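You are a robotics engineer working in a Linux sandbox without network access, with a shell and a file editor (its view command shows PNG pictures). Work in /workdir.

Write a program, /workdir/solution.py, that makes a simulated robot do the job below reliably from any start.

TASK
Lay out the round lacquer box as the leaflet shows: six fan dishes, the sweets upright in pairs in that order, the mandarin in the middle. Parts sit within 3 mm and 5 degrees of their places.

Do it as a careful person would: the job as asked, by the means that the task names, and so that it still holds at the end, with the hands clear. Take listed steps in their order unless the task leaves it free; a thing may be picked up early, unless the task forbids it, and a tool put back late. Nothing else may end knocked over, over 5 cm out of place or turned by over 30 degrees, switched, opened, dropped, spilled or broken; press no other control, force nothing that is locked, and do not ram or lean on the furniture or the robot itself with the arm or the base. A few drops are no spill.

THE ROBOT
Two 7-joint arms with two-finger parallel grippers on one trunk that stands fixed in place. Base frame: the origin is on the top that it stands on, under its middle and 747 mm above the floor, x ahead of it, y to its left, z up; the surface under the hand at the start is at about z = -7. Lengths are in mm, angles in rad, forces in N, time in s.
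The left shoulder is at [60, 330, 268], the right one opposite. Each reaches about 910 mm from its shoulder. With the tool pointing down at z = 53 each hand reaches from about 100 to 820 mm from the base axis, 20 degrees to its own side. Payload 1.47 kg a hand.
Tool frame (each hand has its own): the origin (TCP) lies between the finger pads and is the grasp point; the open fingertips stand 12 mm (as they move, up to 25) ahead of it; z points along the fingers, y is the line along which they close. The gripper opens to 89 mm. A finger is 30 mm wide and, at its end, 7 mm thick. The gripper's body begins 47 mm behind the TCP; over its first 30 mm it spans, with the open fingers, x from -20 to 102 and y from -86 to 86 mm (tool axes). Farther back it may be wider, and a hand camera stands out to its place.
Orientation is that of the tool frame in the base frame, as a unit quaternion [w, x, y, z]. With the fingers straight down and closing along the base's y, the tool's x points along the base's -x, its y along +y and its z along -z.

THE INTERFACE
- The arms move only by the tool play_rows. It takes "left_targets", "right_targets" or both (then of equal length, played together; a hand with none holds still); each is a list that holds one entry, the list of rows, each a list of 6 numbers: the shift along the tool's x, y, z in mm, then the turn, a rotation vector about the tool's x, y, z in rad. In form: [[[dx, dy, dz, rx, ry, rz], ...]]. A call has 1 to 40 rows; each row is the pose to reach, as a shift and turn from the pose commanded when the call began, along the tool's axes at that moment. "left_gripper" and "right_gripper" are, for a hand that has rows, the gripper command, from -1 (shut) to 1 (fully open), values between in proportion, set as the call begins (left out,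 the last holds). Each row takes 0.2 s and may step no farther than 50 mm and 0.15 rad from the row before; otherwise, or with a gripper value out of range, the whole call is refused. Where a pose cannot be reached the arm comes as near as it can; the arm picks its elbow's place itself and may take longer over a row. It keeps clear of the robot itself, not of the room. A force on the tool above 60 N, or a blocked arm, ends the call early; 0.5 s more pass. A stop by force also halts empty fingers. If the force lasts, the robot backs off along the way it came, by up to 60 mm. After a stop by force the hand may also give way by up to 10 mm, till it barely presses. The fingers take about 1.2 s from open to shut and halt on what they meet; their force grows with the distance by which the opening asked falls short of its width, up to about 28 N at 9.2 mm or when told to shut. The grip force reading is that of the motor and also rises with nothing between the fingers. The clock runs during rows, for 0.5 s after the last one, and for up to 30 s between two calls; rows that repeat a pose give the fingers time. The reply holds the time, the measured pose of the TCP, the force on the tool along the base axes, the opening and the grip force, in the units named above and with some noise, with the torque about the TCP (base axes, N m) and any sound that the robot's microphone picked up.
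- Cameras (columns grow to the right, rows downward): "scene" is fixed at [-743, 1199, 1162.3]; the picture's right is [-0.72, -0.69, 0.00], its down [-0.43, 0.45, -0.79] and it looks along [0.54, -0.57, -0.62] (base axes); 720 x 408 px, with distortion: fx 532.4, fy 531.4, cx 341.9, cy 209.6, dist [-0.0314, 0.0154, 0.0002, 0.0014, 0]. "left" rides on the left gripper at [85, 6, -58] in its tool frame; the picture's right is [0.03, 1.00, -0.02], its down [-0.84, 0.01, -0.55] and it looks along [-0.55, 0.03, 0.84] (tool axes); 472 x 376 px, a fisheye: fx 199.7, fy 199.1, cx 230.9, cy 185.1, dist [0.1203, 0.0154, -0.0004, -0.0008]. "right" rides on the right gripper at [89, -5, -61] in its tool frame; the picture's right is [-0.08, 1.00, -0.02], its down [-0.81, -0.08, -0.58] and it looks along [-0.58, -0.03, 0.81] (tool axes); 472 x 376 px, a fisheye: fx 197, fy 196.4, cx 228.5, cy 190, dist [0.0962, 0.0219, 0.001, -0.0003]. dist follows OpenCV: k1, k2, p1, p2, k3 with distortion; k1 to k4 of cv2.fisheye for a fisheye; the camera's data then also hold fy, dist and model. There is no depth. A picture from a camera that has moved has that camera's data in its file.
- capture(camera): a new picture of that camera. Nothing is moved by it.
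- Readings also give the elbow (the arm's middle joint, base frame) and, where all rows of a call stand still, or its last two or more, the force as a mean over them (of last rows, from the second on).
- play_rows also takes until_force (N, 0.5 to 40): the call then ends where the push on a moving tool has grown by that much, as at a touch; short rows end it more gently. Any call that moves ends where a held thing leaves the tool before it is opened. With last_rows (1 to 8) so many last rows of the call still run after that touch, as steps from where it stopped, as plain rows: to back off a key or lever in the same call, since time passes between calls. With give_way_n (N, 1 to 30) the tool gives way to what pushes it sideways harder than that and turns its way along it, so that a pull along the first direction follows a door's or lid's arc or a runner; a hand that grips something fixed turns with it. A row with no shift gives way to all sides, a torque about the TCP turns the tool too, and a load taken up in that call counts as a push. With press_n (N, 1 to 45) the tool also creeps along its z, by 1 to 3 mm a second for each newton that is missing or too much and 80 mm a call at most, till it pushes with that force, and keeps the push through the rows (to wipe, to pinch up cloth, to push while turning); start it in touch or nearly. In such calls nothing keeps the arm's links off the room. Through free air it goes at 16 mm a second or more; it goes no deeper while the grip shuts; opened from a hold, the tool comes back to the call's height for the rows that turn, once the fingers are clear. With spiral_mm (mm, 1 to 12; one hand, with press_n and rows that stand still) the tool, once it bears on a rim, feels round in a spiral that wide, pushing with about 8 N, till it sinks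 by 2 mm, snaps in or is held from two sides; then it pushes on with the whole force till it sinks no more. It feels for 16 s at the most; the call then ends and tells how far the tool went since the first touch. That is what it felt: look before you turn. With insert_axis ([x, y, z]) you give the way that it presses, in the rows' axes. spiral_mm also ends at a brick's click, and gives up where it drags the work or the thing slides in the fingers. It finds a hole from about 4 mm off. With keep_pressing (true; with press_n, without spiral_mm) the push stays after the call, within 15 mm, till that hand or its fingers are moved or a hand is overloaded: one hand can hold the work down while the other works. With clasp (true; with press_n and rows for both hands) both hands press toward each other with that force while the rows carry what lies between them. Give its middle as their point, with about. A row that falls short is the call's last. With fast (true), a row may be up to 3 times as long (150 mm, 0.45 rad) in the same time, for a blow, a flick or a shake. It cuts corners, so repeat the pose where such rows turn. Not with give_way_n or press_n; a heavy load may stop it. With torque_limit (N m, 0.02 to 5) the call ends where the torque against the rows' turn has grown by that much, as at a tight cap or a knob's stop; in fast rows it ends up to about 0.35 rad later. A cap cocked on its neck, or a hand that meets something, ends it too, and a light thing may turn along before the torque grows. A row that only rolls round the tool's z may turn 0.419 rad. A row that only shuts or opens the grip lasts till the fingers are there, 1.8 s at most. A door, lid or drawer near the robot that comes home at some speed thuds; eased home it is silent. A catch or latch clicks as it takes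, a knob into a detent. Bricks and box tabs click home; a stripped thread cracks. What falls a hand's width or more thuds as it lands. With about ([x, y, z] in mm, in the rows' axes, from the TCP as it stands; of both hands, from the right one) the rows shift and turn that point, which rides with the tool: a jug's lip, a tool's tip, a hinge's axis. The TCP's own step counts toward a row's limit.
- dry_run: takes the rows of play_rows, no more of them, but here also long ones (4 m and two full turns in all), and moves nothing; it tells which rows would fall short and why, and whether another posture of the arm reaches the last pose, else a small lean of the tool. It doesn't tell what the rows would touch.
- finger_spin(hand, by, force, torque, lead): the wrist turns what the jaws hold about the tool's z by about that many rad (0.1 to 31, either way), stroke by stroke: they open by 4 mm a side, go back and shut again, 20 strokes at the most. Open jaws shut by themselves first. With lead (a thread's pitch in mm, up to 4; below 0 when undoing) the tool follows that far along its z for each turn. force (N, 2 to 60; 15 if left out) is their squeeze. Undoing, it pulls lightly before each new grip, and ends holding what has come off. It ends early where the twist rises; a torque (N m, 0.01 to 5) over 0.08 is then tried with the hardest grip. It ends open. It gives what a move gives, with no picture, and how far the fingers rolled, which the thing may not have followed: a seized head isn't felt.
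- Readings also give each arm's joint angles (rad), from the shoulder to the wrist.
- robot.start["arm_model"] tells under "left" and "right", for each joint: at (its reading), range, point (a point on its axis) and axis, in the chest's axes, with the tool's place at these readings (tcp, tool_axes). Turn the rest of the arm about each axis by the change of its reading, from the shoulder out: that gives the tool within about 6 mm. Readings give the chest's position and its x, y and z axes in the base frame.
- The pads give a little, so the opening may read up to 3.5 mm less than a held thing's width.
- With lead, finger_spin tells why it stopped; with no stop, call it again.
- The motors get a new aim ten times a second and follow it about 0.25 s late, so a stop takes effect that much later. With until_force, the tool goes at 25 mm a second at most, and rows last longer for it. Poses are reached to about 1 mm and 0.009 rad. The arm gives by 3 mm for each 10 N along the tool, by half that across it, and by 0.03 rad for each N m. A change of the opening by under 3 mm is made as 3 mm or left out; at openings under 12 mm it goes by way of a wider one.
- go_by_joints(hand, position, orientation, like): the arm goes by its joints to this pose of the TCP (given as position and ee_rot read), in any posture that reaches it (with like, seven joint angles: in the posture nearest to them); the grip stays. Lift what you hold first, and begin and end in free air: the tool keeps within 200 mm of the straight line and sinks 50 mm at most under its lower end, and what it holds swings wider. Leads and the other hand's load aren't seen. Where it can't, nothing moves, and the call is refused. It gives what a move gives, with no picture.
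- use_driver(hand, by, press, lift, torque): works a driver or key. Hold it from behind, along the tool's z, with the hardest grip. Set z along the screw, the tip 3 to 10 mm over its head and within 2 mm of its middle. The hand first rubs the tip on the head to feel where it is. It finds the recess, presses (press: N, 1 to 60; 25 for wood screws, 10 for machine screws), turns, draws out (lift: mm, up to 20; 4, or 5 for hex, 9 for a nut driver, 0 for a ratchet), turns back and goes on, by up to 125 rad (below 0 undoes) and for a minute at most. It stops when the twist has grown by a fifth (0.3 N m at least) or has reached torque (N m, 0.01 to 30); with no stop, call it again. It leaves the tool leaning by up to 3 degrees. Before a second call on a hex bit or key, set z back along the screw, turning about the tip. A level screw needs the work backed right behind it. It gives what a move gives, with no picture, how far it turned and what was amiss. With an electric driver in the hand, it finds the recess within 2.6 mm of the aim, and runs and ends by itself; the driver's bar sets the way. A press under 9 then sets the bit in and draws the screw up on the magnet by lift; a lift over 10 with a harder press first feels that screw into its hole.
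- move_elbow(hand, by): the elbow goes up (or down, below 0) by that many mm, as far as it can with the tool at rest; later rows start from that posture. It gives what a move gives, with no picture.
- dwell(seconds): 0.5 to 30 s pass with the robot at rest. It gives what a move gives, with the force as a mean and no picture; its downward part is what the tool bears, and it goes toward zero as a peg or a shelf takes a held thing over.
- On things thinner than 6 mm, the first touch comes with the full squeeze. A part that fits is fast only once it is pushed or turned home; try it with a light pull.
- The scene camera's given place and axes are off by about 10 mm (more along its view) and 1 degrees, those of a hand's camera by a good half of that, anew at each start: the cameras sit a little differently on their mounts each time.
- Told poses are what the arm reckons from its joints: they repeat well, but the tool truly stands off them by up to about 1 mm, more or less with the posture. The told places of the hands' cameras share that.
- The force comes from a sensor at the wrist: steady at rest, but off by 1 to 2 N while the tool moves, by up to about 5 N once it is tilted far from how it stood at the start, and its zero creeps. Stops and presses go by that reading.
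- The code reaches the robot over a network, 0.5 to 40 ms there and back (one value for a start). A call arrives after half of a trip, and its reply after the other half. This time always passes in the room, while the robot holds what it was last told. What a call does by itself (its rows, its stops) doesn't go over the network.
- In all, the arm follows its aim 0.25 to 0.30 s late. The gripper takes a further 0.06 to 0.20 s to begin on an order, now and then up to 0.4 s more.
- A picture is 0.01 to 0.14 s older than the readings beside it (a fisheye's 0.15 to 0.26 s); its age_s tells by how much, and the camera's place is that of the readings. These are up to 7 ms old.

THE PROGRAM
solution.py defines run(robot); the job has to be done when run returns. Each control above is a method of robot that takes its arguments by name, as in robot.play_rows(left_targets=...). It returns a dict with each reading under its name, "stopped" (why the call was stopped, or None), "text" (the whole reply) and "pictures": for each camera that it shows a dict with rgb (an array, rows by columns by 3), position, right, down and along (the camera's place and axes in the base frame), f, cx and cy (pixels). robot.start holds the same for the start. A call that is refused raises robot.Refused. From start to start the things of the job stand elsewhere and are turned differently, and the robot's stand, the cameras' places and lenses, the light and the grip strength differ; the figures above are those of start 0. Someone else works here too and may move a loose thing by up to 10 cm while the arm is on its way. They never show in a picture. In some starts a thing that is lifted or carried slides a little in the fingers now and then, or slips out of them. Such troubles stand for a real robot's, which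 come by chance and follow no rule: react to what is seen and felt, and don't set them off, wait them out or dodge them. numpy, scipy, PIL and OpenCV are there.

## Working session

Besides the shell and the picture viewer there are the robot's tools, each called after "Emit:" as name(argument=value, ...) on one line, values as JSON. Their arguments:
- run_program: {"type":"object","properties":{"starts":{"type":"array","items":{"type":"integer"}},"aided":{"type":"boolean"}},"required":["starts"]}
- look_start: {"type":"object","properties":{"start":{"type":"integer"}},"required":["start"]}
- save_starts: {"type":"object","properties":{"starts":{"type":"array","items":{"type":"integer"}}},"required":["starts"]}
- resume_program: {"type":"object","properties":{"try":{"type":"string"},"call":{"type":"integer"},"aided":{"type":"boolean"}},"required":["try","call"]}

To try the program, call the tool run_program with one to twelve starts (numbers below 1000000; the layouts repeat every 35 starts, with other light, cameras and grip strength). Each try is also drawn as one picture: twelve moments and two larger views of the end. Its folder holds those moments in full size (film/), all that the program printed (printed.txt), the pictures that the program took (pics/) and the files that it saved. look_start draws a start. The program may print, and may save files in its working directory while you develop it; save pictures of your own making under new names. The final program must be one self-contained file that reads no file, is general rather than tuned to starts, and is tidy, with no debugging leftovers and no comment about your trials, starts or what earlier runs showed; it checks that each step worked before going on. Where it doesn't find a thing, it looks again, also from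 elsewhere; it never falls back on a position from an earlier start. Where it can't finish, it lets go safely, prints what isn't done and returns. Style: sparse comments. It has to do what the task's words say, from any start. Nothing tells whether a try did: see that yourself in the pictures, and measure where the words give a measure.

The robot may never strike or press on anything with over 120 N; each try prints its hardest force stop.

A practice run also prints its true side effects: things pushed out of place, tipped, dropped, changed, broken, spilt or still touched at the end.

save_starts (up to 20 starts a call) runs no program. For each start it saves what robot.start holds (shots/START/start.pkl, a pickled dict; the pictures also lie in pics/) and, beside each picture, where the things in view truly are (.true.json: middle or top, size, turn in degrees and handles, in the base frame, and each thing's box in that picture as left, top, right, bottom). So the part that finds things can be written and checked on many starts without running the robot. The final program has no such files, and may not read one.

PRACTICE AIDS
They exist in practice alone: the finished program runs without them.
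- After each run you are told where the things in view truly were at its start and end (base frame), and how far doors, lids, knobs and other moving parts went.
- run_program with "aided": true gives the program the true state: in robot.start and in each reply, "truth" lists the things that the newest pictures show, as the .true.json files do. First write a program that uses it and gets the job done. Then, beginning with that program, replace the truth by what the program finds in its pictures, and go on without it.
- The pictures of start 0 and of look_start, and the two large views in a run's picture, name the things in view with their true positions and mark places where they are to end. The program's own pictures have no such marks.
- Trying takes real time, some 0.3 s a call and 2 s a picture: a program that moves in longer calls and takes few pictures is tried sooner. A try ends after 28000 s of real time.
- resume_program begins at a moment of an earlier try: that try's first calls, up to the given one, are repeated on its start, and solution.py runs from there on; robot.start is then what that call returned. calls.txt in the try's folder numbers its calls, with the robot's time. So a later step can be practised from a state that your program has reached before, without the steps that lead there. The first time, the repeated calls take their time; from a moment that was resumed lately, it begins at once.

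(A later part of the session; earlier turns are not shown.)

Emit:
run_program(starts=[0,1,7,9,15,19], aided=true)

```text
start 0: the program ran to its end; ended at 91 s after 47 calls; force stops 0; side effects: none; picture: runs/011_start0/film.png
truly, at the start (base frame, mm): round lacquer box middle [345.0, 169.0, 4.0], turned -86.0 degrees; fan dish middle [201.0, 371.0, 5.0], turned 47.0 degrees; fan dish middle [167.0, 509.0, 5.0], turned -104.0 degrees; fan dish middle [321.0, 399.0, 5.0], turned -73.0 degrees; fan dish middle [307.0, 550.0, 5.0], turned -100.0 degrees; fan dish middle [436.0, 427.0, 5.0], turned -96.0 degrees; fan dish middle [550.0, 570.0, 5.0], turned -18.0 degrees; sesame ball middle [300.0, -17.0, 12.0], turned -140.0 degrees; green tea ball middle [146.0, -31.0, 12.0], turned 80.0 degrees; green tea ball middle [192.0, -21.0, 12.0], turned -65.0 degrees; cocoa cookie middle [132.0, -139.0, 7.0], turned -103.0 degrees; cocoa cookie middle [251.0, -41.0, 7.0], turned 94.0 degrees; rose coconut ball middle [293.0, -165.0, 12.0], turned 4.0 degrees; rose coconut ball middle [325.0, -93.0, 12.0], turned -21.0 degrees; almond cookie middle [244.0, -151.0, 7.0], turned -132.0 degrees; almond cookie middle [220.0, -108.0, 7.0], turned -129.0 degrees
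truly, at the end (base frame, mm): round lacquer box middle [345.0, 169.0, 4.0], turned -86.0 degrees; fan dish middle [201.0, 371.0, 5.0], turned 47.0 degrees; fan dish middle [167.0, 509.0, 5.0], turned -104.0 degrees; fan dish middle [321.0, 399.0, 5.0], turned -73.0 degrees; fan dish middle [307.0, 550.0, 5.0], turned -100.0 degrees; fan dish middle [436.0, 427.0, 5.0], turned -96.0 degrees; fan dish middle [550.0, 570.0, 5.0], turned -18.0 degrees; sesame ball middle [110.0, -96.0, 12.0], turned 158.0 degrees; green tea ball middle [146.0, -31.0, 12.0], turned 80.0 degrees; green tea ball middle [192.0, -21.0, 12.0], turned -65.0 degrees; cocoa cookie middle [132.0, -139.0, 7.0], turned -103.0 degrees; cocoa cookie middle [251.0, -41.0, 7.0], turned 94.0 degrees; rose coconut ball middle [293.0, -165.0, 12.0], turned 4.0 degrees; rose coconut ball middle [325.0, -93.0, 12.0], turned -21.0 degrees; almond cookie middle [244.0, -151.0, 7.0], turned -132.0 degrees; almond cookie middle [220.0, -108.0, 7.0], turned -129.0 degrees
+00 2.5000e-01] err [-1.79  0.32  0.6  -0.   -0.  ] J [ 0.01 -0.59  0.66  2.25  0.44  1.15 -0.36]
left [3.3340e+02 1.7556e+02 1.8149e+02 3.1400e+00 2.0000e-01] err [ 0.5   0.44  0.21 -0.    0.  ] J [-0.04 -0.76  0.55  2.79  0.52  0.88 -0.4 ]
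left [365.71 237.29 103.     1.57   0.6 ] err [-0.01 -0.19  0.2   0.   -0.  ] J [ 0.24 -0.13 -0.28  2.63  0.66  0.97 -2.37]
left [351.5  172.11 116.9    0.94   0.  ] err [0.1  0.39 0.   0.   0.01] J [ 0.42 -0.28  0.08  2.68  0.04  0.75 -2.23]
left [278.65 169.35  90.     3.77   0.6 ] err [12.35 -0.45  4.2  -0.48 -0.1 ] J [ 0.99 -0.78 -0.79  3.15 -1.47  0.41  1.11]
left [3.4037e+02 1.5115e+02 1.1562e+02 5.0300e+00 1.0000e-01] err [ 0.53  0.35  0.68 -0.   -0.  ] J [ 1.2  -0.3  -0.6   2.64 -0.35  0.83  2.2 ]
left [277.08 103.81 143.71   4.71   0.7 ] err [-0.48 -1.11 -0.01  0.01  0.  ] J [ 1.38 -0.19 -0.16  2.57 -0.71  1.2   2.42]
left [276.6  102.7  320.     4.72   0.7 ] err [ 0.1  1.  -0.1 -0.  -0. ] J [ 1.46 -0.42 -0.14  2.27 -0.65  1.68  2.17]
left [2.4144e+02 6.8648e+02 3.2000e+02 3.1400e+00 2.5000e-01] err [ 0.06  1.22  0.6  -0.   -0.  ] J [ 0.62 -1.36 -0.84  2.17 -1.14  1.85  0.91]
right [ 4.6795e+02 -3.7093e+02  3.2000e+02  3.1400e+00  2.5000e-01] err [-0.45  0.33  0.2   0.   -0.01] J [-0.06 -0.43 -0.03  2.26 -0.01  1.06  0.01]
right [ 3.3059e+02 -2.1980e+01  3.2000e+02  3.1400e+00  2.5000e-01] err [ 0.21  0.28 -0.7  -0.   -0.  ] J [ 0.43 -0.46  0.35  2.27  0.2   1.07 -0.16]
right [3.3839e+02 1.5743e+02 1.8149e+02 3.1400e+00 2.0000e-01] err [0.41 0.37 0.41 0.   0.01] J [ 0.54  0.25  0.55  1.97 -0.19  0.76  0.13]
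right [279.12 196.42 103.     1.57   0.6 ] err [-0.02 -0.32  0.4  -0.   -0.  ] J [ 1.22  0.58  0.21  1.67 -0.76  1.18  2.2 ]
right [341.97 175.53 116.9    0.94   0.  ] err [-0.37  0.17 -0.1  -0.   -0.  ] J [ 0.84  0.49  0.25  1.73 -0.14  0.94  2.29]
right [347.75 102.71  90.     3.77   0.6 ] err [-0.95  0.19 -0.5   0.    0.  ] J [-0.34  0.66  1.12  2.38 -0.73  0.12 -0.32]
right [3.6293e+02 1.6470e+02 1.1562e+02 5.0300e+00 1.0000e-01] err [ 0.47 -0.5   0.38 -0.    0.  ] J [ 0.1   0.96  1.23  1.63 -0.84  1.24 -1.41]
right [417.99 109.55 143.71   4.71   0.7 ] err [-0.59 -0.45  0.19  0.    0.  ] J [-0.3   1.17  1.37  1.67 -0.47  1.14 -1.41]
right [417.4  109.1  320.     4.72   0.7 ] err [-0.8   0.8   0.   -0.01 -0.  ] J [-0.26  1.    1.56  1.4  -0.33  1.46 -1.31]
right [ 2.4144e+02 -6.8648e+02  3.2000e+02  3.1400e+00  2.5000e-01] err [-0.94  1.08 -0.7  -0.    0.  ] J [-2.83  1.03  2.26  2.23 -0.91  1.51  0.74]

start 1: the program ran to its end; ended at 73 s after 39 calls; force stops 0; side effects: none; picture: runs/011_start1/film.png
truly, at the start (base frame, mm): round lacquer box middle [287.0, -109.0, 7.0], turned -91.0 degrees; fan dish middle [140.0, 151.0, 8.0], turned 140.0 degrees; fan dish middle [202.0, 342.0, 8.0], turned -119.0 degrees; fan dish middle [321.0, 169.0, 8.0], turned -80.0 degrees; fan dish middle [327.0, 291.0, 8.0], turned -179.0 degrees; fan dish middle [427.0, 169.0, 8.0], turned -81.0 degrees; fan dish middle [575.0, 186.0, 8.0], turned 92.0 degrees; sesame ball middle [250.0, -357.0, 15.0], turned 77.0 degrees; sesame ball middle [366.0, -380.0, 15.0], turned 112.0 degrees; green tea ball middle [148.0, -422.0, 15.0], turned -80.0 degrees; green tea ball middle [298.0, -328.0, 15.0], turned 157.0 degrees; cocoa cookie middle [365.0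, -321.0, 10.0], turned -64.0 degrees; cocoa cookie middle [231.0, -310.0, 10.0], turned -56.0 degrees; rose coconut ball middle [316.0, -369.0, 15.0], turned -43.0 degrees; rose coconut ball middle [171.0, -363.0, 15.0], turned 175.0 degrees; almond cookie middle [182.0, -305.0, 10.0], turned -169.0 degrees
truly, at the end (base frame, mm): round lacquer box middle [287.0, -109.0, 7.0], turned -91.0 degrees; fan dish middle [140.0, 151.0, 8.0], turned 140.0 degrees; fan dish middle [202.0, 342.0, 8.0], turned -119.0 degrees; fan dish middle [321.0, 169.0, 8.0], turned -80.0 degrees; fan dish middle [327.0, 291.0, 8.0], turned -179.0 degrees; fan dish middle [427.0, 169.0, 8.0], turned -81.0 degrees; fan dish middle [575.0, 186.0, 8.0], turned 92.0 degrees; sesame ball middle [250.0, -357.0, 15.0], turned 77.0 degrees; sesame ball middle [366.0, -380.0, 15.0], turned 112.0 degrees; green tea ball middle [148.0, -422.0, 15.0], turned -80.0 degrees; green tea ball middle [298.0, -328.0, 15.0], turned 157.0 degrees; cocoa cookie middle [365.0, -321.0, 10.0], turned -64.0 degrees; cocoa cookie middle [231.0, -310.0, 10.0], turned -56.0 degrees; rose coconut ball middle [316.0, -369.0, 15.0], turned -43.0 degrees; rose coconut ball middle [171.0, -363.0, 15.0], turned 175.0 degrees; almond cookie middle [182.0, -305.0, 10.0], turned -169.0 degrees
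3059e+02 2.1980e+01 3.2000e+02 3.1400e+00 2.5000e-01] err [-0.29 -0.28  0.5   0.    0.01] J [ 0.36 -0.48  0.4   2.27  0.24  1.07 -0.19]
left [ 2.8088e+02 -9.7160e+01  1.8449e+02  3.1400e+00  2.0000e-01] err [-0.28  0.86 -1.09  0.   -0.  ] J [ 0.42 -0.05  0.67  2.28  0.05  0.71 -0.04]
left [344.99 -67.41 106.     1.57   0.6 ] err [ 0.81  0.41  0.   -0.01  0.  ] J [ 0.25  0.38  0.51  2.05  0.5   0.96 -2.12]
left [ 294.13 -110.    119.9     0.94    0.  ] err [-0.73 -0.6  -0.3  -0.   -0.  ] J [ 0.58  0.27  0.53  2.08 -0.19  0.84 -2.06]
left [230.24 -74.65  90.     3.77   0.6 ] err [-0.14 -0.25  0.1   0.    0.  ] J [ 0.98  0.02  0.23  2.57 -1.41  0.37  1.97]
left [ 2.7359e+02 -1.2165e+02  1.1862e+02  5.0300e+00  1.0000e-01] err [ 0.21  0.25 -0.62 -0.    0.  ] J [ 0.92  0.27  0.26  2.03 -0.21  0.9   2.06]
left [ 196.67 -135.52  146.71    4.71    0.7 ] err [ 41.73   5.82 -16.41   0.17  -0.32] J [ 1.09  0.29  0.28  1.98 -0.5   1.07  2.19]
left [ 238.4  -129.7   320.      4.88    0.38] err [-0.6  1.3  0.7 -0.  -0. ] J [ 1.08  0.13  0.31  1.64 -0.39  1.52  1.99]
left [2.4144e+02 6.8648e+02 3.2000e+02 3.1400e+00 2.5000e-01] err [ 0.06 -0.38  0.7   0.01  0.  ] J [ 0.05 -0.8  -0.82  2.25 -0.69  1.3   0.57]
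right [ 4.6795e+02 -3.7093e+02  3.2000e+02  3.1400e+00  2.5000e-01] err [0.35 0.63 2.   0.   0.  ] J [-0.5  -0.47  0.33  2.27  0.19  1.07 -0.16]
right [ 3.3059e+02 -2.1980e+01  3.2000e+02  3.1400e+00  2.5000e-01] err [ 0.91  0.68  0.6  -0.    0.  ] J [ 0.02 -0.57  0.66  2.25  0.43  1.14 -0.35]
right [ 2.7745e+02 -1.1830e+02  1.8449e+02  3.1400e+00  2.0000e-01] err [ 0.45 -0.5   0.11  0.01  0.  ] J [ 0.16 -0.84  0.6   2.8   0.58  0.95 -0.46]
right [226.98 -70.4  106.     1.57   0.6 ] err [ 0.22 -0.7  -0.6  -0.01  0.01] J [-0.07 -1.28  1.51  2.63  0.78  1.09  1.24]
right [ 285.84 -101.89  119.9     0.94    0.  ] err [ 0.36 -0.01 -0.2   0.01 -0.  ] J [-0.5  -1.01  1.23  2.63  1.01  1.24  1.41]
Traceback (most recent call last):
  File "solution.py", line 72, in run
    try: _run(rec)
         ~~~~^^^^^
  File "solution.py", line 51, in run
    h.go(P); h.cap()
    ~~~~^^^
  File "solution.py", line 28, in go
    r=s.r.play_rows(**k); s.read(r)
  File "solution.py", line 64, in call
    try: r = f(**k)
             ~^^^^^
Refused: row 1 steps farther than a row can; nothing moved

start 7: the program ran to its end; ended at 92 s after 48 calls; force stops 0; side effects: none; picture: runs/011_start7/film.png
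truly, at the start (base frame, mm): round lacquer box middle [361.0, -30.0, 0.0], turned 180.0 degrees; fan dish middle [154.0, 73.0, 2.0], turned 96.0 degrees; fan dish middle [106.0, 196.0, 2.0], turned -59.0 degrees; fan dish middle [288.0, 186.0, 2.0], turned -99.0 degrees; fan dish middle [588.0, 322.0, 2.0], turned 132.0 degrees; fan dish middle [425.0, 223.0, 2.0], turned -77.0 degrees; fan dish middle [459.0, 418.0, 2.0], turned -169.0 degrees; sesame ball middle [199.0, -307.0, 8.0], turned 123.0 degrees; sesame ball middle [438.0, -291.0, 8.0], turned -102.0 degrees; green tea ball middle [242.0, -346.0, 8.0], turned 19.0 degrees; green tea ball middle [259.0, -301.0, 8.0], turned -134.0 degrees; cocoa cookie middle [295.0, -364.0, 3.0], turned 118.0 degrees; cocoa cookie middle [405.0, -327.0, 3.0], turned -121.0 degrees; rose coconut ball middle [255.0, -242.0, 8.0], turned 160.0 degrees; rose coconut ball middle [215.0, -216.0, 8.0], turned -38.0 degrees; almond cookie middle [366.0, -228.0, 3.0], turned 18.0 degrees
truly, at the end (base frame, mm): round lacquer box middle [361.0, -30.0, 0.0], turned 180.0 degrees; fan dish middle [154.0, 73.0, 2.0], turned 96.0 degrees; fan dish middle [106.0, 196.0, 2.0], turned -59.0 degrees; fan dish middle [288.0, 186.0, 2.0], turned -99.0 degrees; fan dish middle [588.0, 322.0, 2.0], turned 132.0 degrees; fan dish middle [425.0, 223.0, 2.0], turned -77.0 degrees; fan dish middle [459.0, 418.0, 2.0], turned -169.0 degrees; sesame ball middle [199.0, -307.0, 8.0], turned 123.0 degrees; sesame ball middle [438.0, -291.0, 8.0], turned -102.0 degrees; green tea ball middle [242.0, -346.0, 8.0], turned 19.0 degrees; green tea ball middle [259.0, -301.0, 8.0], turned -134.0 degrees; cocoa cookie middle [295.0, -364.0, 3.0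], turned 118.0 degrees; cocoa cookie middle [405.0, -327.0, 3.0], turned -121.0 degrees; rose coconut ball middle [255.0, -242.0, 8.0], turned 160.0 degrees; rose coconut ball middle [215.0, -216.0, 8.0], turned -38.0 degrees; almond cookie middle [366.0, -228.0, 3.0], turned 18.0 degrees
.6  -0.    0.  ] J [ 0.48 -0.46  0.31  2.27  0.17  1.06 -0.14]
left [ 3.5245e+02 -1.9780e+01  1.7749e+02  3.1400e+00  2.0000e-01] err [ 0.05 -0.32 -0.49  0.    0.  ] J [ 0.45 -0.12  0.41  2.38  0.09  0.67 -0.07]
left [408.15  23.57  99.     1.57   0.6 ] err [ 0.05  0.63  1.    0.   -0.  ] J [ 0.36  0.28  0.13  2.14  0.66  0.99 -2.25]
left [368.18 -29.42 112.9    0.94   0.  ] err [-0.48 -0.18  0.1  -0.    0.  ] J [ 0.65  0.17  0.22  2.19 -0.04  0.78 -2.17]
left [298.22  -8.54  90.     3.77   0.6 ] err [ 0.58 -0.36 -0.3  -0.01  0.  ] J [-0.37 -0.49  1.61  2.79  0.25 -0.03  0.75]
left [ 3.5063e+02 -4.5240e+01  1.1162e+02  5.0300e+00  1.0000e-01] err [-0.43 -0.66 -0.22  0.01  0.  ] J [-1.   -0.62  1.84  2.11  0.61  0.98  1.48]
left [278.13 -74.67 139.71   4.71   0.7 ] err [-0.03  0.67 -0.11 -0.01 -0.  ] J [-0.56 -0.74  1.79  2.16  0.04  0.93  1.72]
left [278.1 -74.  320.    4.7   0.7] err [ 0.5  0.1  0.6 -0.  -0. ] J [-0.36 -0.61  1.44  1.89 -0.09  1.32  1.57]
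left [2.4144e+02 6.8648e+02 3.2000e+02 3.1400e+00 2.5000e-01] err [-0.14 -0.08 -0.2  -0.   -0.  ] J [-0.78 -0.48 -0.26  2.29 -0.16  1.08  0.13]
right [ 4.6795e+02 -3.7093e+02  3.2000e+02  3.1400e+00  2.5000e-01] err [ 0.55  0.63  1.5  -0.    0.  ] J [ 0.42 -0.48 -0.43  2.26 -0.26  1.08  0.21]
right [ 3.3059e+02 -2.1980e+01  3.2000e+02  3.1400e+00  2.5000e-01] err [-0.49 -1.02  0.1   0.   -0.  ] J [ 0.89 -0.44 -0.04  2.27 -0.02  1.06  0.02]
right [ 3.5156e+02 -3.9410e+01  1.7749e+02  3.1400e+00  2.0000e-01] err [ 0.54  0.81 -0.19 -0.    0.01] J [ 0.88 -0.26 -0.09  2.53 -0.04  0.66  0.03]
right [302.85  11.37  99.     1.57   0.6 ] err [-0.35 -0.47 -0.3   0.   -0.  ] J [ 0.69  0.19  0.53  2.29 -0.8   1.04  2.38]
right [359.79 -22.9  112.9    0.94   0.  ] err [ 0.21 -0.2   0.7   0.    0.01] J [ 0.4   0.04  0.4   2.35 -0.03  0.75  2.23]
right [344.54 -94.27  90.     3.77   0.6 ] err [-0.04 -0.23  0.4   0.    0.  ] J [ 1.73 -0.55 -1.48  2.91 -0.56  0.01 -0.58]
right [ 3.7705e+02 -3.9070e+01  1.1162e+02  5.0300e+00  1.0000e-01] err [ 0.65  0.17  0.28 -0.01 -0.  ] J [ 2.42 -0.68 -1.63  2.27 -0.72  1.   -1.38]
right [ 411.03 -109.74  139.71    4.71    0.7 ] err [-0.43  0.24  0.19  0.    0.  ] J [ 1.98 -1.04 -1.6   2.3  -0.41  0.98 -1.45]
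right [ 410.6  -109.5   320.      4.72    0.7 ] err [ 0.2   0.9  -0.1  -0.   -0.01] J [ 1.92 -0.96 -1.23  2.03 -0.21  1.34 -1.31]
right [ 2.4144e+02 -6.8648e+02  3.2000e+02  3.1400e+00  2.5000e-01] err [-0.44  0.38  0.5   0.    0.  ] J [-0.07 -0.72 -0.76  2.26 -0.6   1.23  0.49]

start 9: the program ran to its end; ended at 87 s after 47 calls; force stops 0; side effects: none; picture: runs/011_start9/film.png
truly, at the start (base frame, mm): round lacquer box middle [363.0, -59.0, 8.0], turned 70.0 degrees; fan dish middle [167.0, -56.0, 10.0], turned 77.0 degrees; fan dish middle [226.0, 349.0, 10.0], turned -15.0 degrees; fan dish middle [370.0, 140.0, 10.0], turned -75.0 degrees; fan dish middle [379.0, 286.0, 10.0], turned -86.0 degrees; fan dish middle [212.0, 237.0, 10.0], turned -109.0 degrees; fan dish middle [536.0, 339.0, 10.0], turned 120.0 degrees; sesame ball middle [264.0, -371.0, 16.0], turned 42.0 degrees; sesame ball middle [327.0, -322.0, 16.0], turned -149.0 degrees; green tea ball middle [174.0, -255.0, 16.0], turned -55.0 degrees; green tea ball middle [295.0, -236.0, 16.0], turned -161.0 degrees; cocoa cookie middle [328.0, -378.0, 11.0], turned -62.0 degrees; cocoa cookie middle [379.0, -352.0, 11.0], turned -124.0 degrees; rose coconut ball middle [221.0, -394.0, 16.0], turned 7.0 degrees; rose coconut ball middle [235.0, -266.0, 16.0], turned 152.0 degrees; almond cookie middle [196.0, -316.0, 11.0], turned -163.0 degrees
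truly, at the end (base frame, mm): round lacquer box middle [363.0, -59.0, 8.0], turned 70.0 degrees; fan dish middle [167.0, -56.0, 10.0], turned 77.0 degrees; fan dish middle [226.0, 349.0, 10.0], turned -15.0 degrees; fan dish middle [370.0, 140.0, 10.0], turned -75.0 degrees; fan dish middle [379.0, 286.0, 10.0], turned -86.0 degrees; fan dish middle [212.0, 237.0, 10.0], turned -109.0 degrees; fan dish middle [536.0, 339.0, 10.0], turned 120.0 degrees; sesame ball middle [264.0, -371.0, 16.0], turned 42.0 degrees; sesame ball middle [327.0, -322.0, 16.0], turned -149.0 degrees; green tea ball middle [174.0, -255.0, 16.0], turned -55.0 degrees; green tea ball middle [295.0, -236.0, 16.0], turned -161.0 degrees; cocoa cookie middle [328.0, -378.0, 11.0], turned -62.0 degrees; cocoa cookie middle [379.0, -352.0, 11.0], turned -124.0 degrees; rose coconut ball middle [221.0, -394.0, 16.0], turned 7.0 degrees; rose coconut ball middle [235.0, -266.0, 16.0], turned 152.0 degrees; almond cookie middle [196.0, -316.0, 11.0], turned -163.0 degrees
 0.  ] J [ 0.28 -0.5   0.47  2.27  0.27  1.09 -0.23]
left [ 3.5481e+02 -4.8490e+01  1.8549e+02  3.1400e+00  2.0000e-01] err [ 0.39 -0.41 -0.39  0.01  0.  ] J [ 0.24 -0.06  0.66  2.28  0.06  0.7  -0.04]
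left [412.36  -7.46 107.     1.57   0.6 ] err [ 0.44  0.36  0.5  -0.   -0.  ] J [ 0.09  0.36  0.48  2.05  0.51  0.96 -2.12]
left [370.19 -58.67 120.9    0.94   0.  ] err [-0.59 -0.13 -0.4  -0.01  0.  ] J [ 0.41  0.26  0.51  2.09 -0.16  0.84 -2.09]
left [300.9  -35.63  90.     3.77   0.6 ] err [-0.3  -0.87  0.4   0.   -0.  ] J [ 0.78  0.02  0.25  2.57 -1.4   0.36  1.96]
left [ 3.5213e+02 -7.3890e+01  1.1962e+02  5.0300e+00  1.0000e-01] err [ 0.17 -0.11 -0.72  0.   -0.01] J [ 0.8   0.26  0.18  2.05 -0.18  0.88  2.04]
left [ 279.05 -101.61  147.71    4.71    0.7 ] err [10.85  3.71 -4.11  0.03 -0.08] J [ 1.11  0.29  0.23  1.99 -0.72  1.19  2.25]
left [289.9  -97.9  320.     4.75   0.62] err [-0.5  1.   0.7  0.  -0. ] J [ 1.11  0.12  0.27  1.72 -0.61  1.55  2.  ]
left [2.4144e+02 6.8648e+02 3.2000e+02 3.1400e+00 2.5000e-01] err [-0.74  0.22  0.3  -0.01  0.  ] J [ 0.12 -0.86 -0.85  2.25 -0.75  1.35  0.61]
right [ 4.6795e+02 -3.7093e+02  3.2000e+02  3.1400e+00  2.5000e-01] err [-0.65  1.53 -0.5  -0.   -0.  ] J [-0.64 -0.49  0.45  2.26  0.26  1.09 -0.22]
right [ 3.3059e+02 -2.1980e+01  3.2000e+02  3.1400e+00  2.5000e-01] err [ 0.11 -0.72  0.3  -0.01  0.  ] J [-0.11 -0.64  0.74  2.25  0.52  1.18 -0.42]
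right [ 3.5307e+02 -6.7880e+01  1.8549e+02  3.1400e+00  2.0000e-01] err [ 0.43 -0.42 -0.39  0.01 -0.  ] J [-0.17 -0.51  0.86  2.54  0.56  0.82 -0.44]
right [306.83 -14.99 107.     1.57   0.6 ] err [ 0.27  0.29 -0.5  -0.    0.01] J [-0.52 -0.85  1.66  2.38  0.35  0.85  1.53]
right [362.17 -51.85 120.9    0.94   0.  ] err [-0.07 -0.15  0.3   0.   -0.  ] J [-0.8  -0.55  1.49  2.37  0.7   0.94  1.67]
right [ 342.83 -122.21   90.      3.77    0.6 ] err [-1.03  0.91  0.4  -0.01  0.  ] J [ 1.5  -0.5  -1.    2.97  0.65  0.   -1.45]
right [ 3.7852e+02 -6.8950e+01  1.1962e+02  5.0300e+00  1.0000e-01] err [ 1.28 -0.25 -0.42  0.    0.01] J [ 1.53  0.   -0.89  2.37  0.14  0.81 -2.03]
right [ 407.8  -141.79  147.71    4.71    0.7 ] err [-0.1  -0.01  0.19  0.   -0.  ] J [ 1.22  0.08 -1.07  2.31  0.78  1.21 -2.38]
right [ 407.7  -141.8   320.      4.71    0.7 ] err [ 0.1  0.   0.6 -0.  -0. ] J [ 1.22 -0.32 -0.96  2.08  0.42  1.42 -1.87]
right [ 2.4144e+02 -6.8648e+02  3.2000e+02  3.1400e+00  2.5000e-01] err [-0.54 -0.32 -0.4  -0.    0.  ] J [-0.52 -0.54 -0.47  2.29 -0.3   1.1   0.25]

start 15: the program ran to its end; ended at 49 s after 24 calls; force stops 0; side effects: none; picture: runs/011_start15/film.png
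truly, at the start (base frame, mm): round lacquer box middle [254.0, -395.0, 1.0], turned 168.0 degrees; fan dish middle [234.0, -180.0, 3.0], turned -83.0 degrees; fan dish middle [218.0, 2.0, 3.0], turned -89.0 degrees; fan dish middle [331.0, -201.0, 3.0], turned -96.0 degrees; fan dish middle [318.0, -5.0, 3.0], turned -89.0 degrees; fan dish middle [479.0, -205.0, 3.0], turned -97.0 degrees; fan dish middle [438.0, -4.0, 3.0], turned 64.0 degrees; sesame ball middle [368.0, -584.0, 9.0], turned 18.0 degrees; sesame ball middle [370.0, -636.0, 9.0], turned -6.0 degrees; green tea ball middle [200.0, -720.0, 9.0], turned 175.0 degrees; green tea ball middle [299.0, -581.0, 9.0], turned -42.0 degrees; cocoa cookie middle [244.0, -677.0, 4.0], turned -92.0 degrees; cocoa cookie middle [290.0, -698.0, 4.0], turned 9.0 degrees; rose coconut ball middle [274.0, -649.0, 9.0], turned -57.0 degrees; rose coconut ball middle [245.0, -583.0, 9.0], turned 155.0 degrees; almond cookie middle [154.0, -675.0, 4.0], turned 52.0 degrees
truly, at the end (base frame, mm): round lacquer box middle [254.0, -395.0, 1.0], turned 168.0 degrees; fan dish middle [234.0, -180.0, 3.0], turned -83.0 degrees; fan dish middle [218.0, 2.0, 3.0], turned -89.0 degrees; fan dish middle [331.0, -201.0, 3.0], turned -96.0 degrees; fan dish middle [318.0, -5.0, 3.0], turned -89.0 degrees; fan dish middle [479.0, -205.0, 3.0], turned -97.0 degrees; fan dish middle [438.0, -4.0, 3.0], turned 64.0 degrees; sesame ball middle [368.0, -584.0, 9.0], turned 18.0 degrees; sesame ball middle [370.0, -636.0, 9.0], turned -6.0 degrees; green tea ball middle [200.0, -720.0, 9.0], turned 175.0 degrees; green tea ball middle [299.0, -581.0, 9.0], turned -42.0 degrees; cocoa cookie middle [244.0, -677.0, 4.0], turned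 -92.0 degrees; cocoa cookie middle [290.0, -698.0, 4.0], turned 9.0 degrees; rose coconut ball middle [274.0, -649.0, 9.0], turned -57.0 degrees; rose coconut ball middle [245.0, -583.0, 9.0], turned 155.0 degrees; almond cookie middle [154.0, -675.0, 4.0], turned 52.0 degrees
left [454.2  -90.   320.     0.82   0.  ] err [ 0.3  0.2  0.4 -0.  -0. ] J [ 0.68  0.36  0.18  1.31 -0.06  1.47 -2.29]
left [2.4144e+02 6.8648e+02 3.2000e+02 3.1400e+00 2.5000e-01] err [ 0.66  0.32  1.1  -0.    0.  ] J [-0.53 -0.53 -0.45  2.29 -0.29  1.1   0.24]
right [  67.9  -730.7   320.      1.55   -0.  ] err [ 0.2  0.4  0.4 -0.   0. ] J [-1.49 -0.27 -0.05  2.05 -0.01  1.35  1.6 ]
right [ 2.4144e+02 -6.8648e+02  3.2000e+02  3.1400e+00  2.5000e-01] err [-0.14 -0.52  0.   -0.   -0.  ] J [-1.03 -0.47 -0.06  2.3  -0.04  1.06  0.04]
left [4.6795e+02 3.7093e+02 3.2000e+02 3.1400e+00 2.5000e-01] err [ 0.45 -0.03  0.2  -0.   -0.  ] J [-0.01 -0.44 -0.07  2.27 -0.04  1.05  0.03]
left [3.3059e+02 2.1980e+01 3.2000e+02 3.1400e+00 2.5000e-01] err [ 0.11  0.32  0.2  -0.    0.  ] J [ 0.47 -0.46  0.31  2.27  0.18  1.07 -0.14]
left [2.4144e+02 6.8648e+02 3.2000e+02 3.1400e+00 2.5000e-01] err [ 0.06  0.22 -1.3  -0.   -0.  ] J [-0.53 -0.53 -0.46  2.29 -0.3   1.1   0.24]
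right [ 4.6795e+02 -3.7093e+02  3.2000e+02  3.1400e+00  2.5000e-01] err [-1.15  2.23  1.4   0.    0.  ] J [-0.49 -0.47  0.33  2.27  0.19  1.07 -0.16]
right [ 3.3059e+02 -2.1980e+01  3.2000e+02  3.1400e+00  2.5000e-01] err [-0.39 -0.82 -0.1   0.   -0.  ] J [ 0.02 -0.58  0.66  2.25  0.43  1.14 -0.35]
right [ 3.0653e+02 -4.1260e+02  1.7849e+02  3.1400e+00  2.0000e-01] err [ 0.47  0.1  -1.19 -0.   -0.  ] J [-0.56 -0.96  0.24  2.95  0.26  0.95 -0.2 ]
right [ 319.86 -321.43  100.      1.57    0.6 ] err [ 0.64  1.13 -0.2  -0.    0.  ] J [-0.62 -0.7   1.19  2.84  0.1   0.85  1.85]
right [ 308.78 -405.55  113.9     0.94    0.  ] err [-0.98 -0.45  0.1   0.   -0.  ] J [-0.83 -0.68  0.6   2.9   0.48  0.89  1.83]
Traceback (most recent call last):
  File "solution.py", line 72, in run
    try: _run(rec)
         ~~~~^^^^^
  File "solution.py", line 51, in run
    h.go(P); h.cap()
    ~~~~^^^
  File "solution.py", line 28, in go
    r=s.r.play_rows(**k); s.read(r)
  File "solution.py", line 64, in call
    try: r = f(**k)
             ~^^^^^
Refused: row 1 steps farther than a row can; nothing moved

start 19: the program ran to its end; ended at 92 s after 48 calls; force stops 0; side effects: none; picture: runs/011_start19/film.png
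truly, at the start (base frame, mm): round lacquer box middle [292.0, 108.0, 3.0], turned -108.0 degrees; fan dish middle [40.0, 184.0, 5.0], turned -17.0 degrees; fan dish middle [150.0, 429.0, 5.0], turned 174.0 degrees; fan dish middle [265.0, 347.0, 5.0], turned -66.0 degrees; fan dish middle [297.0, 468.0, 5.0], turned -66.0 degrees; fan dish middle [356.0, 343.0, 5.0], turned -93.0 degrees; fan dish middle [397.0, 545.0, 5.0], turned -80.0 degrees; sesame ball middle [170.0, -109.0, 11.0], turned 32.0 degrees; sesame ball middle [209.0, -166.0, 11.0], turned 75.0 degrees; green tea ball middle [314.0, -173.0, 11.0], turned 154.0 degrees; green tea ball middle [271.0, -168.0, 11.0], turned 111.0 degrees; cocoa cookie middle [326.0, -116.0, 6.0], turned 72.0 degrees; cocoa cookie middle [318.0, -234.0, 6.0], turned -13.0 degrees; rose coconut ball middle [395.0, -218.0, 11.0], turned 163.0 degrees; rose coconut ball middle [276.0, -219.0, 11.0], turned -74.0 degrees; almond cookie middle [182.0, -223.0, 6.0], turned -178.0 degrees
truly, at the end (base frame, mm): round lacquer box middle [292.0, 108.0, 3.0], turned -108.0 degrees; fan dish middle [40.0, 184.0, 5.0], turned -17.0 degrees; fan dish middle [150.0, 429.0, 5.0], turned 174.0 degrees; fan dish middle [265.0, 347.0, 5.0], turned -66.0 degrees; fan dish middle [297.0, 468.0, 5.0], turned -66.0 degrees; fan dish middle [356.0, 343.0, 5.0], turned -93.0 degrees; fan dish middle [397.0, 545.0, 5.0], turned -80.0 degrees; sesame ball middle [170.0, -109.0, 11.0], turned 32.0 degrees; sesame ball middle [209.0, -166.0, 11.0], turned 75.0 degrees; green tea ball middle [314.0, -173.0, 11.0], turned 154.0 degrees; green tea ball middle [271.0, -168.0, 11.0], turned 111.0 degrees; cocoa cookie middle [326.0, -116.0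, 6.0], turned 72.0 degrees; cocoa cookie middle [318.0, -234.0, 6.0], turned -13.0 degrees; rose coconut ball middle [395.0, -218.0, 11.0], turned 163.0 degrees; rose coconut ball middle [276.0, -219.0, 11.0], turned -74.0 degrees; almond cookie middle [182.0, -223.0, 6.0], turned -178.0 degrees
.5000e-01] err [-0.69  0.82  0.4   0.    0.  ] J [ 0.92 -0.44 -0.05  2.28 -0.03  1.05  0.02]
left [2.8237e+02 1.1721e+02 1.8049e+02 3.1400e+00 2.0000e-01] err [ 0.63 -0.11  0.61  0.   -0.  ] J [ 0.83 -0.69 -0.07  2.83 -0.06  0.8   0.05]
left [328.64 169.24 102.     1.57   0.6 ] err [ 0.16  0.36 -0.5  -0.    0.  ] J [ 1.52 -0.65 -1.39  2.68 -0.09  0.8  -1.79]
left [299.06 109.41 115.9    0.94   0.  ] err [-0.66 -0.21  0.   -0.    0.  ] J [ 1.64 -0.49 -0.92  2.69 -0.52  0.84 -1.8 ]
left [227.83 124.85  90.     3.77   0.6 ] err [13.97 -4.95  5.9  -0.59 -0.13] J [ 1.43 -1.04 -1.08  3.15 -1.51  0.69  0.9 ]
left [2.8310e+02 9.1860e+01 1.1462e+02 5.0300e+00 1.0000e-01] err [ 0.1   0.34 -0.22 -0.    0.  ] J [ 1.8  -0.45 -0.94  2.65 -0.59  0.9   2.39]
left [209.83  62.05 142.71   4.71   0.7 ] err [-0.03 -0.55  0.19  0.   -0.  ] J [ 2.01 -0.23 -0.51  2.58 -0.77  1.26  2.47]
left [209.8   61.5  320.     4.71   0.7 ] err [-0.5  1.1  0.3  0.   0. ] J [ 2.06 -0.48 -0.4   2.27 -0.72  1.78  2.27]
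left [2.4144e+02 6.8648e+02 3.2000e+02 3.1400e+00 2.5000e-01] err [-0.74 -0.08 -0.4  -0.    0.  ] J [ 0.89 -1.62 -0.7   2.16 -1.32  2.17  1.01]
right [ 4.6795e+02 -3.7093e+02  3.2000e+02  3.1400e+00  2.5000e-01] err [ 0.55  1.03 -0.5  -0.   -0.  ] J [ 0.07 -0.44 -0.14  2.27 -0.09  1.06  0.07]
right [ 3.3059e+02 -2.1980e+01  3.2000e+02  3.1400e+00  2.5000e-01] err [-0.79 -0.32  1.9   0.    0.  ] J [ 0.55 -0.46  0.25  2.27  0.14  1.06 -0.12]
right [2.8576e+02 9.6220e+01 1.8049e+02 3.1400e+00 2.0000e-01] err [ 0.64  0.08  0.31 -0.    0.  ] J [ 0.63 -0.04  0.45  2.28  0.02  0.69 -0.01]
right [224.79 131.98 102.     1.57   0.6 ] err [ 0.31  0.12  0.6   0.   -0.  ] J [ 0.98  0.4   0.52  2.01 -0.86  1.16  2.35]
right [288.76 114.43 115.9    0.94   0.  ] err [ 0.04 -0.63 -0.5  -0.    0.  ] J [ 0.6   0.28  0.52  2.08 -0.18  0.83  2.33]
right [296.14  41.78  90.     3.77   0.6 ] err [ 0.46 -0.08 -0.3   0.    0.01] J [-0.65  0.52  1.36  2.69 -0.46 -0.   -0.59]
right [3.1004e+02 1.0419e+02 1.1462e+02 5.0300e+00 1.0000e-01] err [ 0.56 -0.29 -0.12  0.    0.  ] J [-0.1   0.72  1.28  2.   -0.69  1.05 -1.44]
right [365.31  48.94 142.71   4.71   0.7 ] err [-1.21 -0.04 -0.01  0.    0.  ] J [-0.56  1.    1.41  2.04 -0.34  1.   -1.49]
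right [364.1   48.9  320.     4.71   0.7 ] err [ 0.8  0.3 -0.2 -0.   0. ] J [-0.62  0.85  1.68  1.78 -0.16  1.35 -1.38]
right [ 2.4144e+02 -6.8648e+02  3.2000e+02  3.1400e+00  2.5000e-01] err [ 0.06 -0.52  0.9   0.01  0.  ] J [-2.84  1.02  2.26  2.22 -0.9   1.5   0.73]
```

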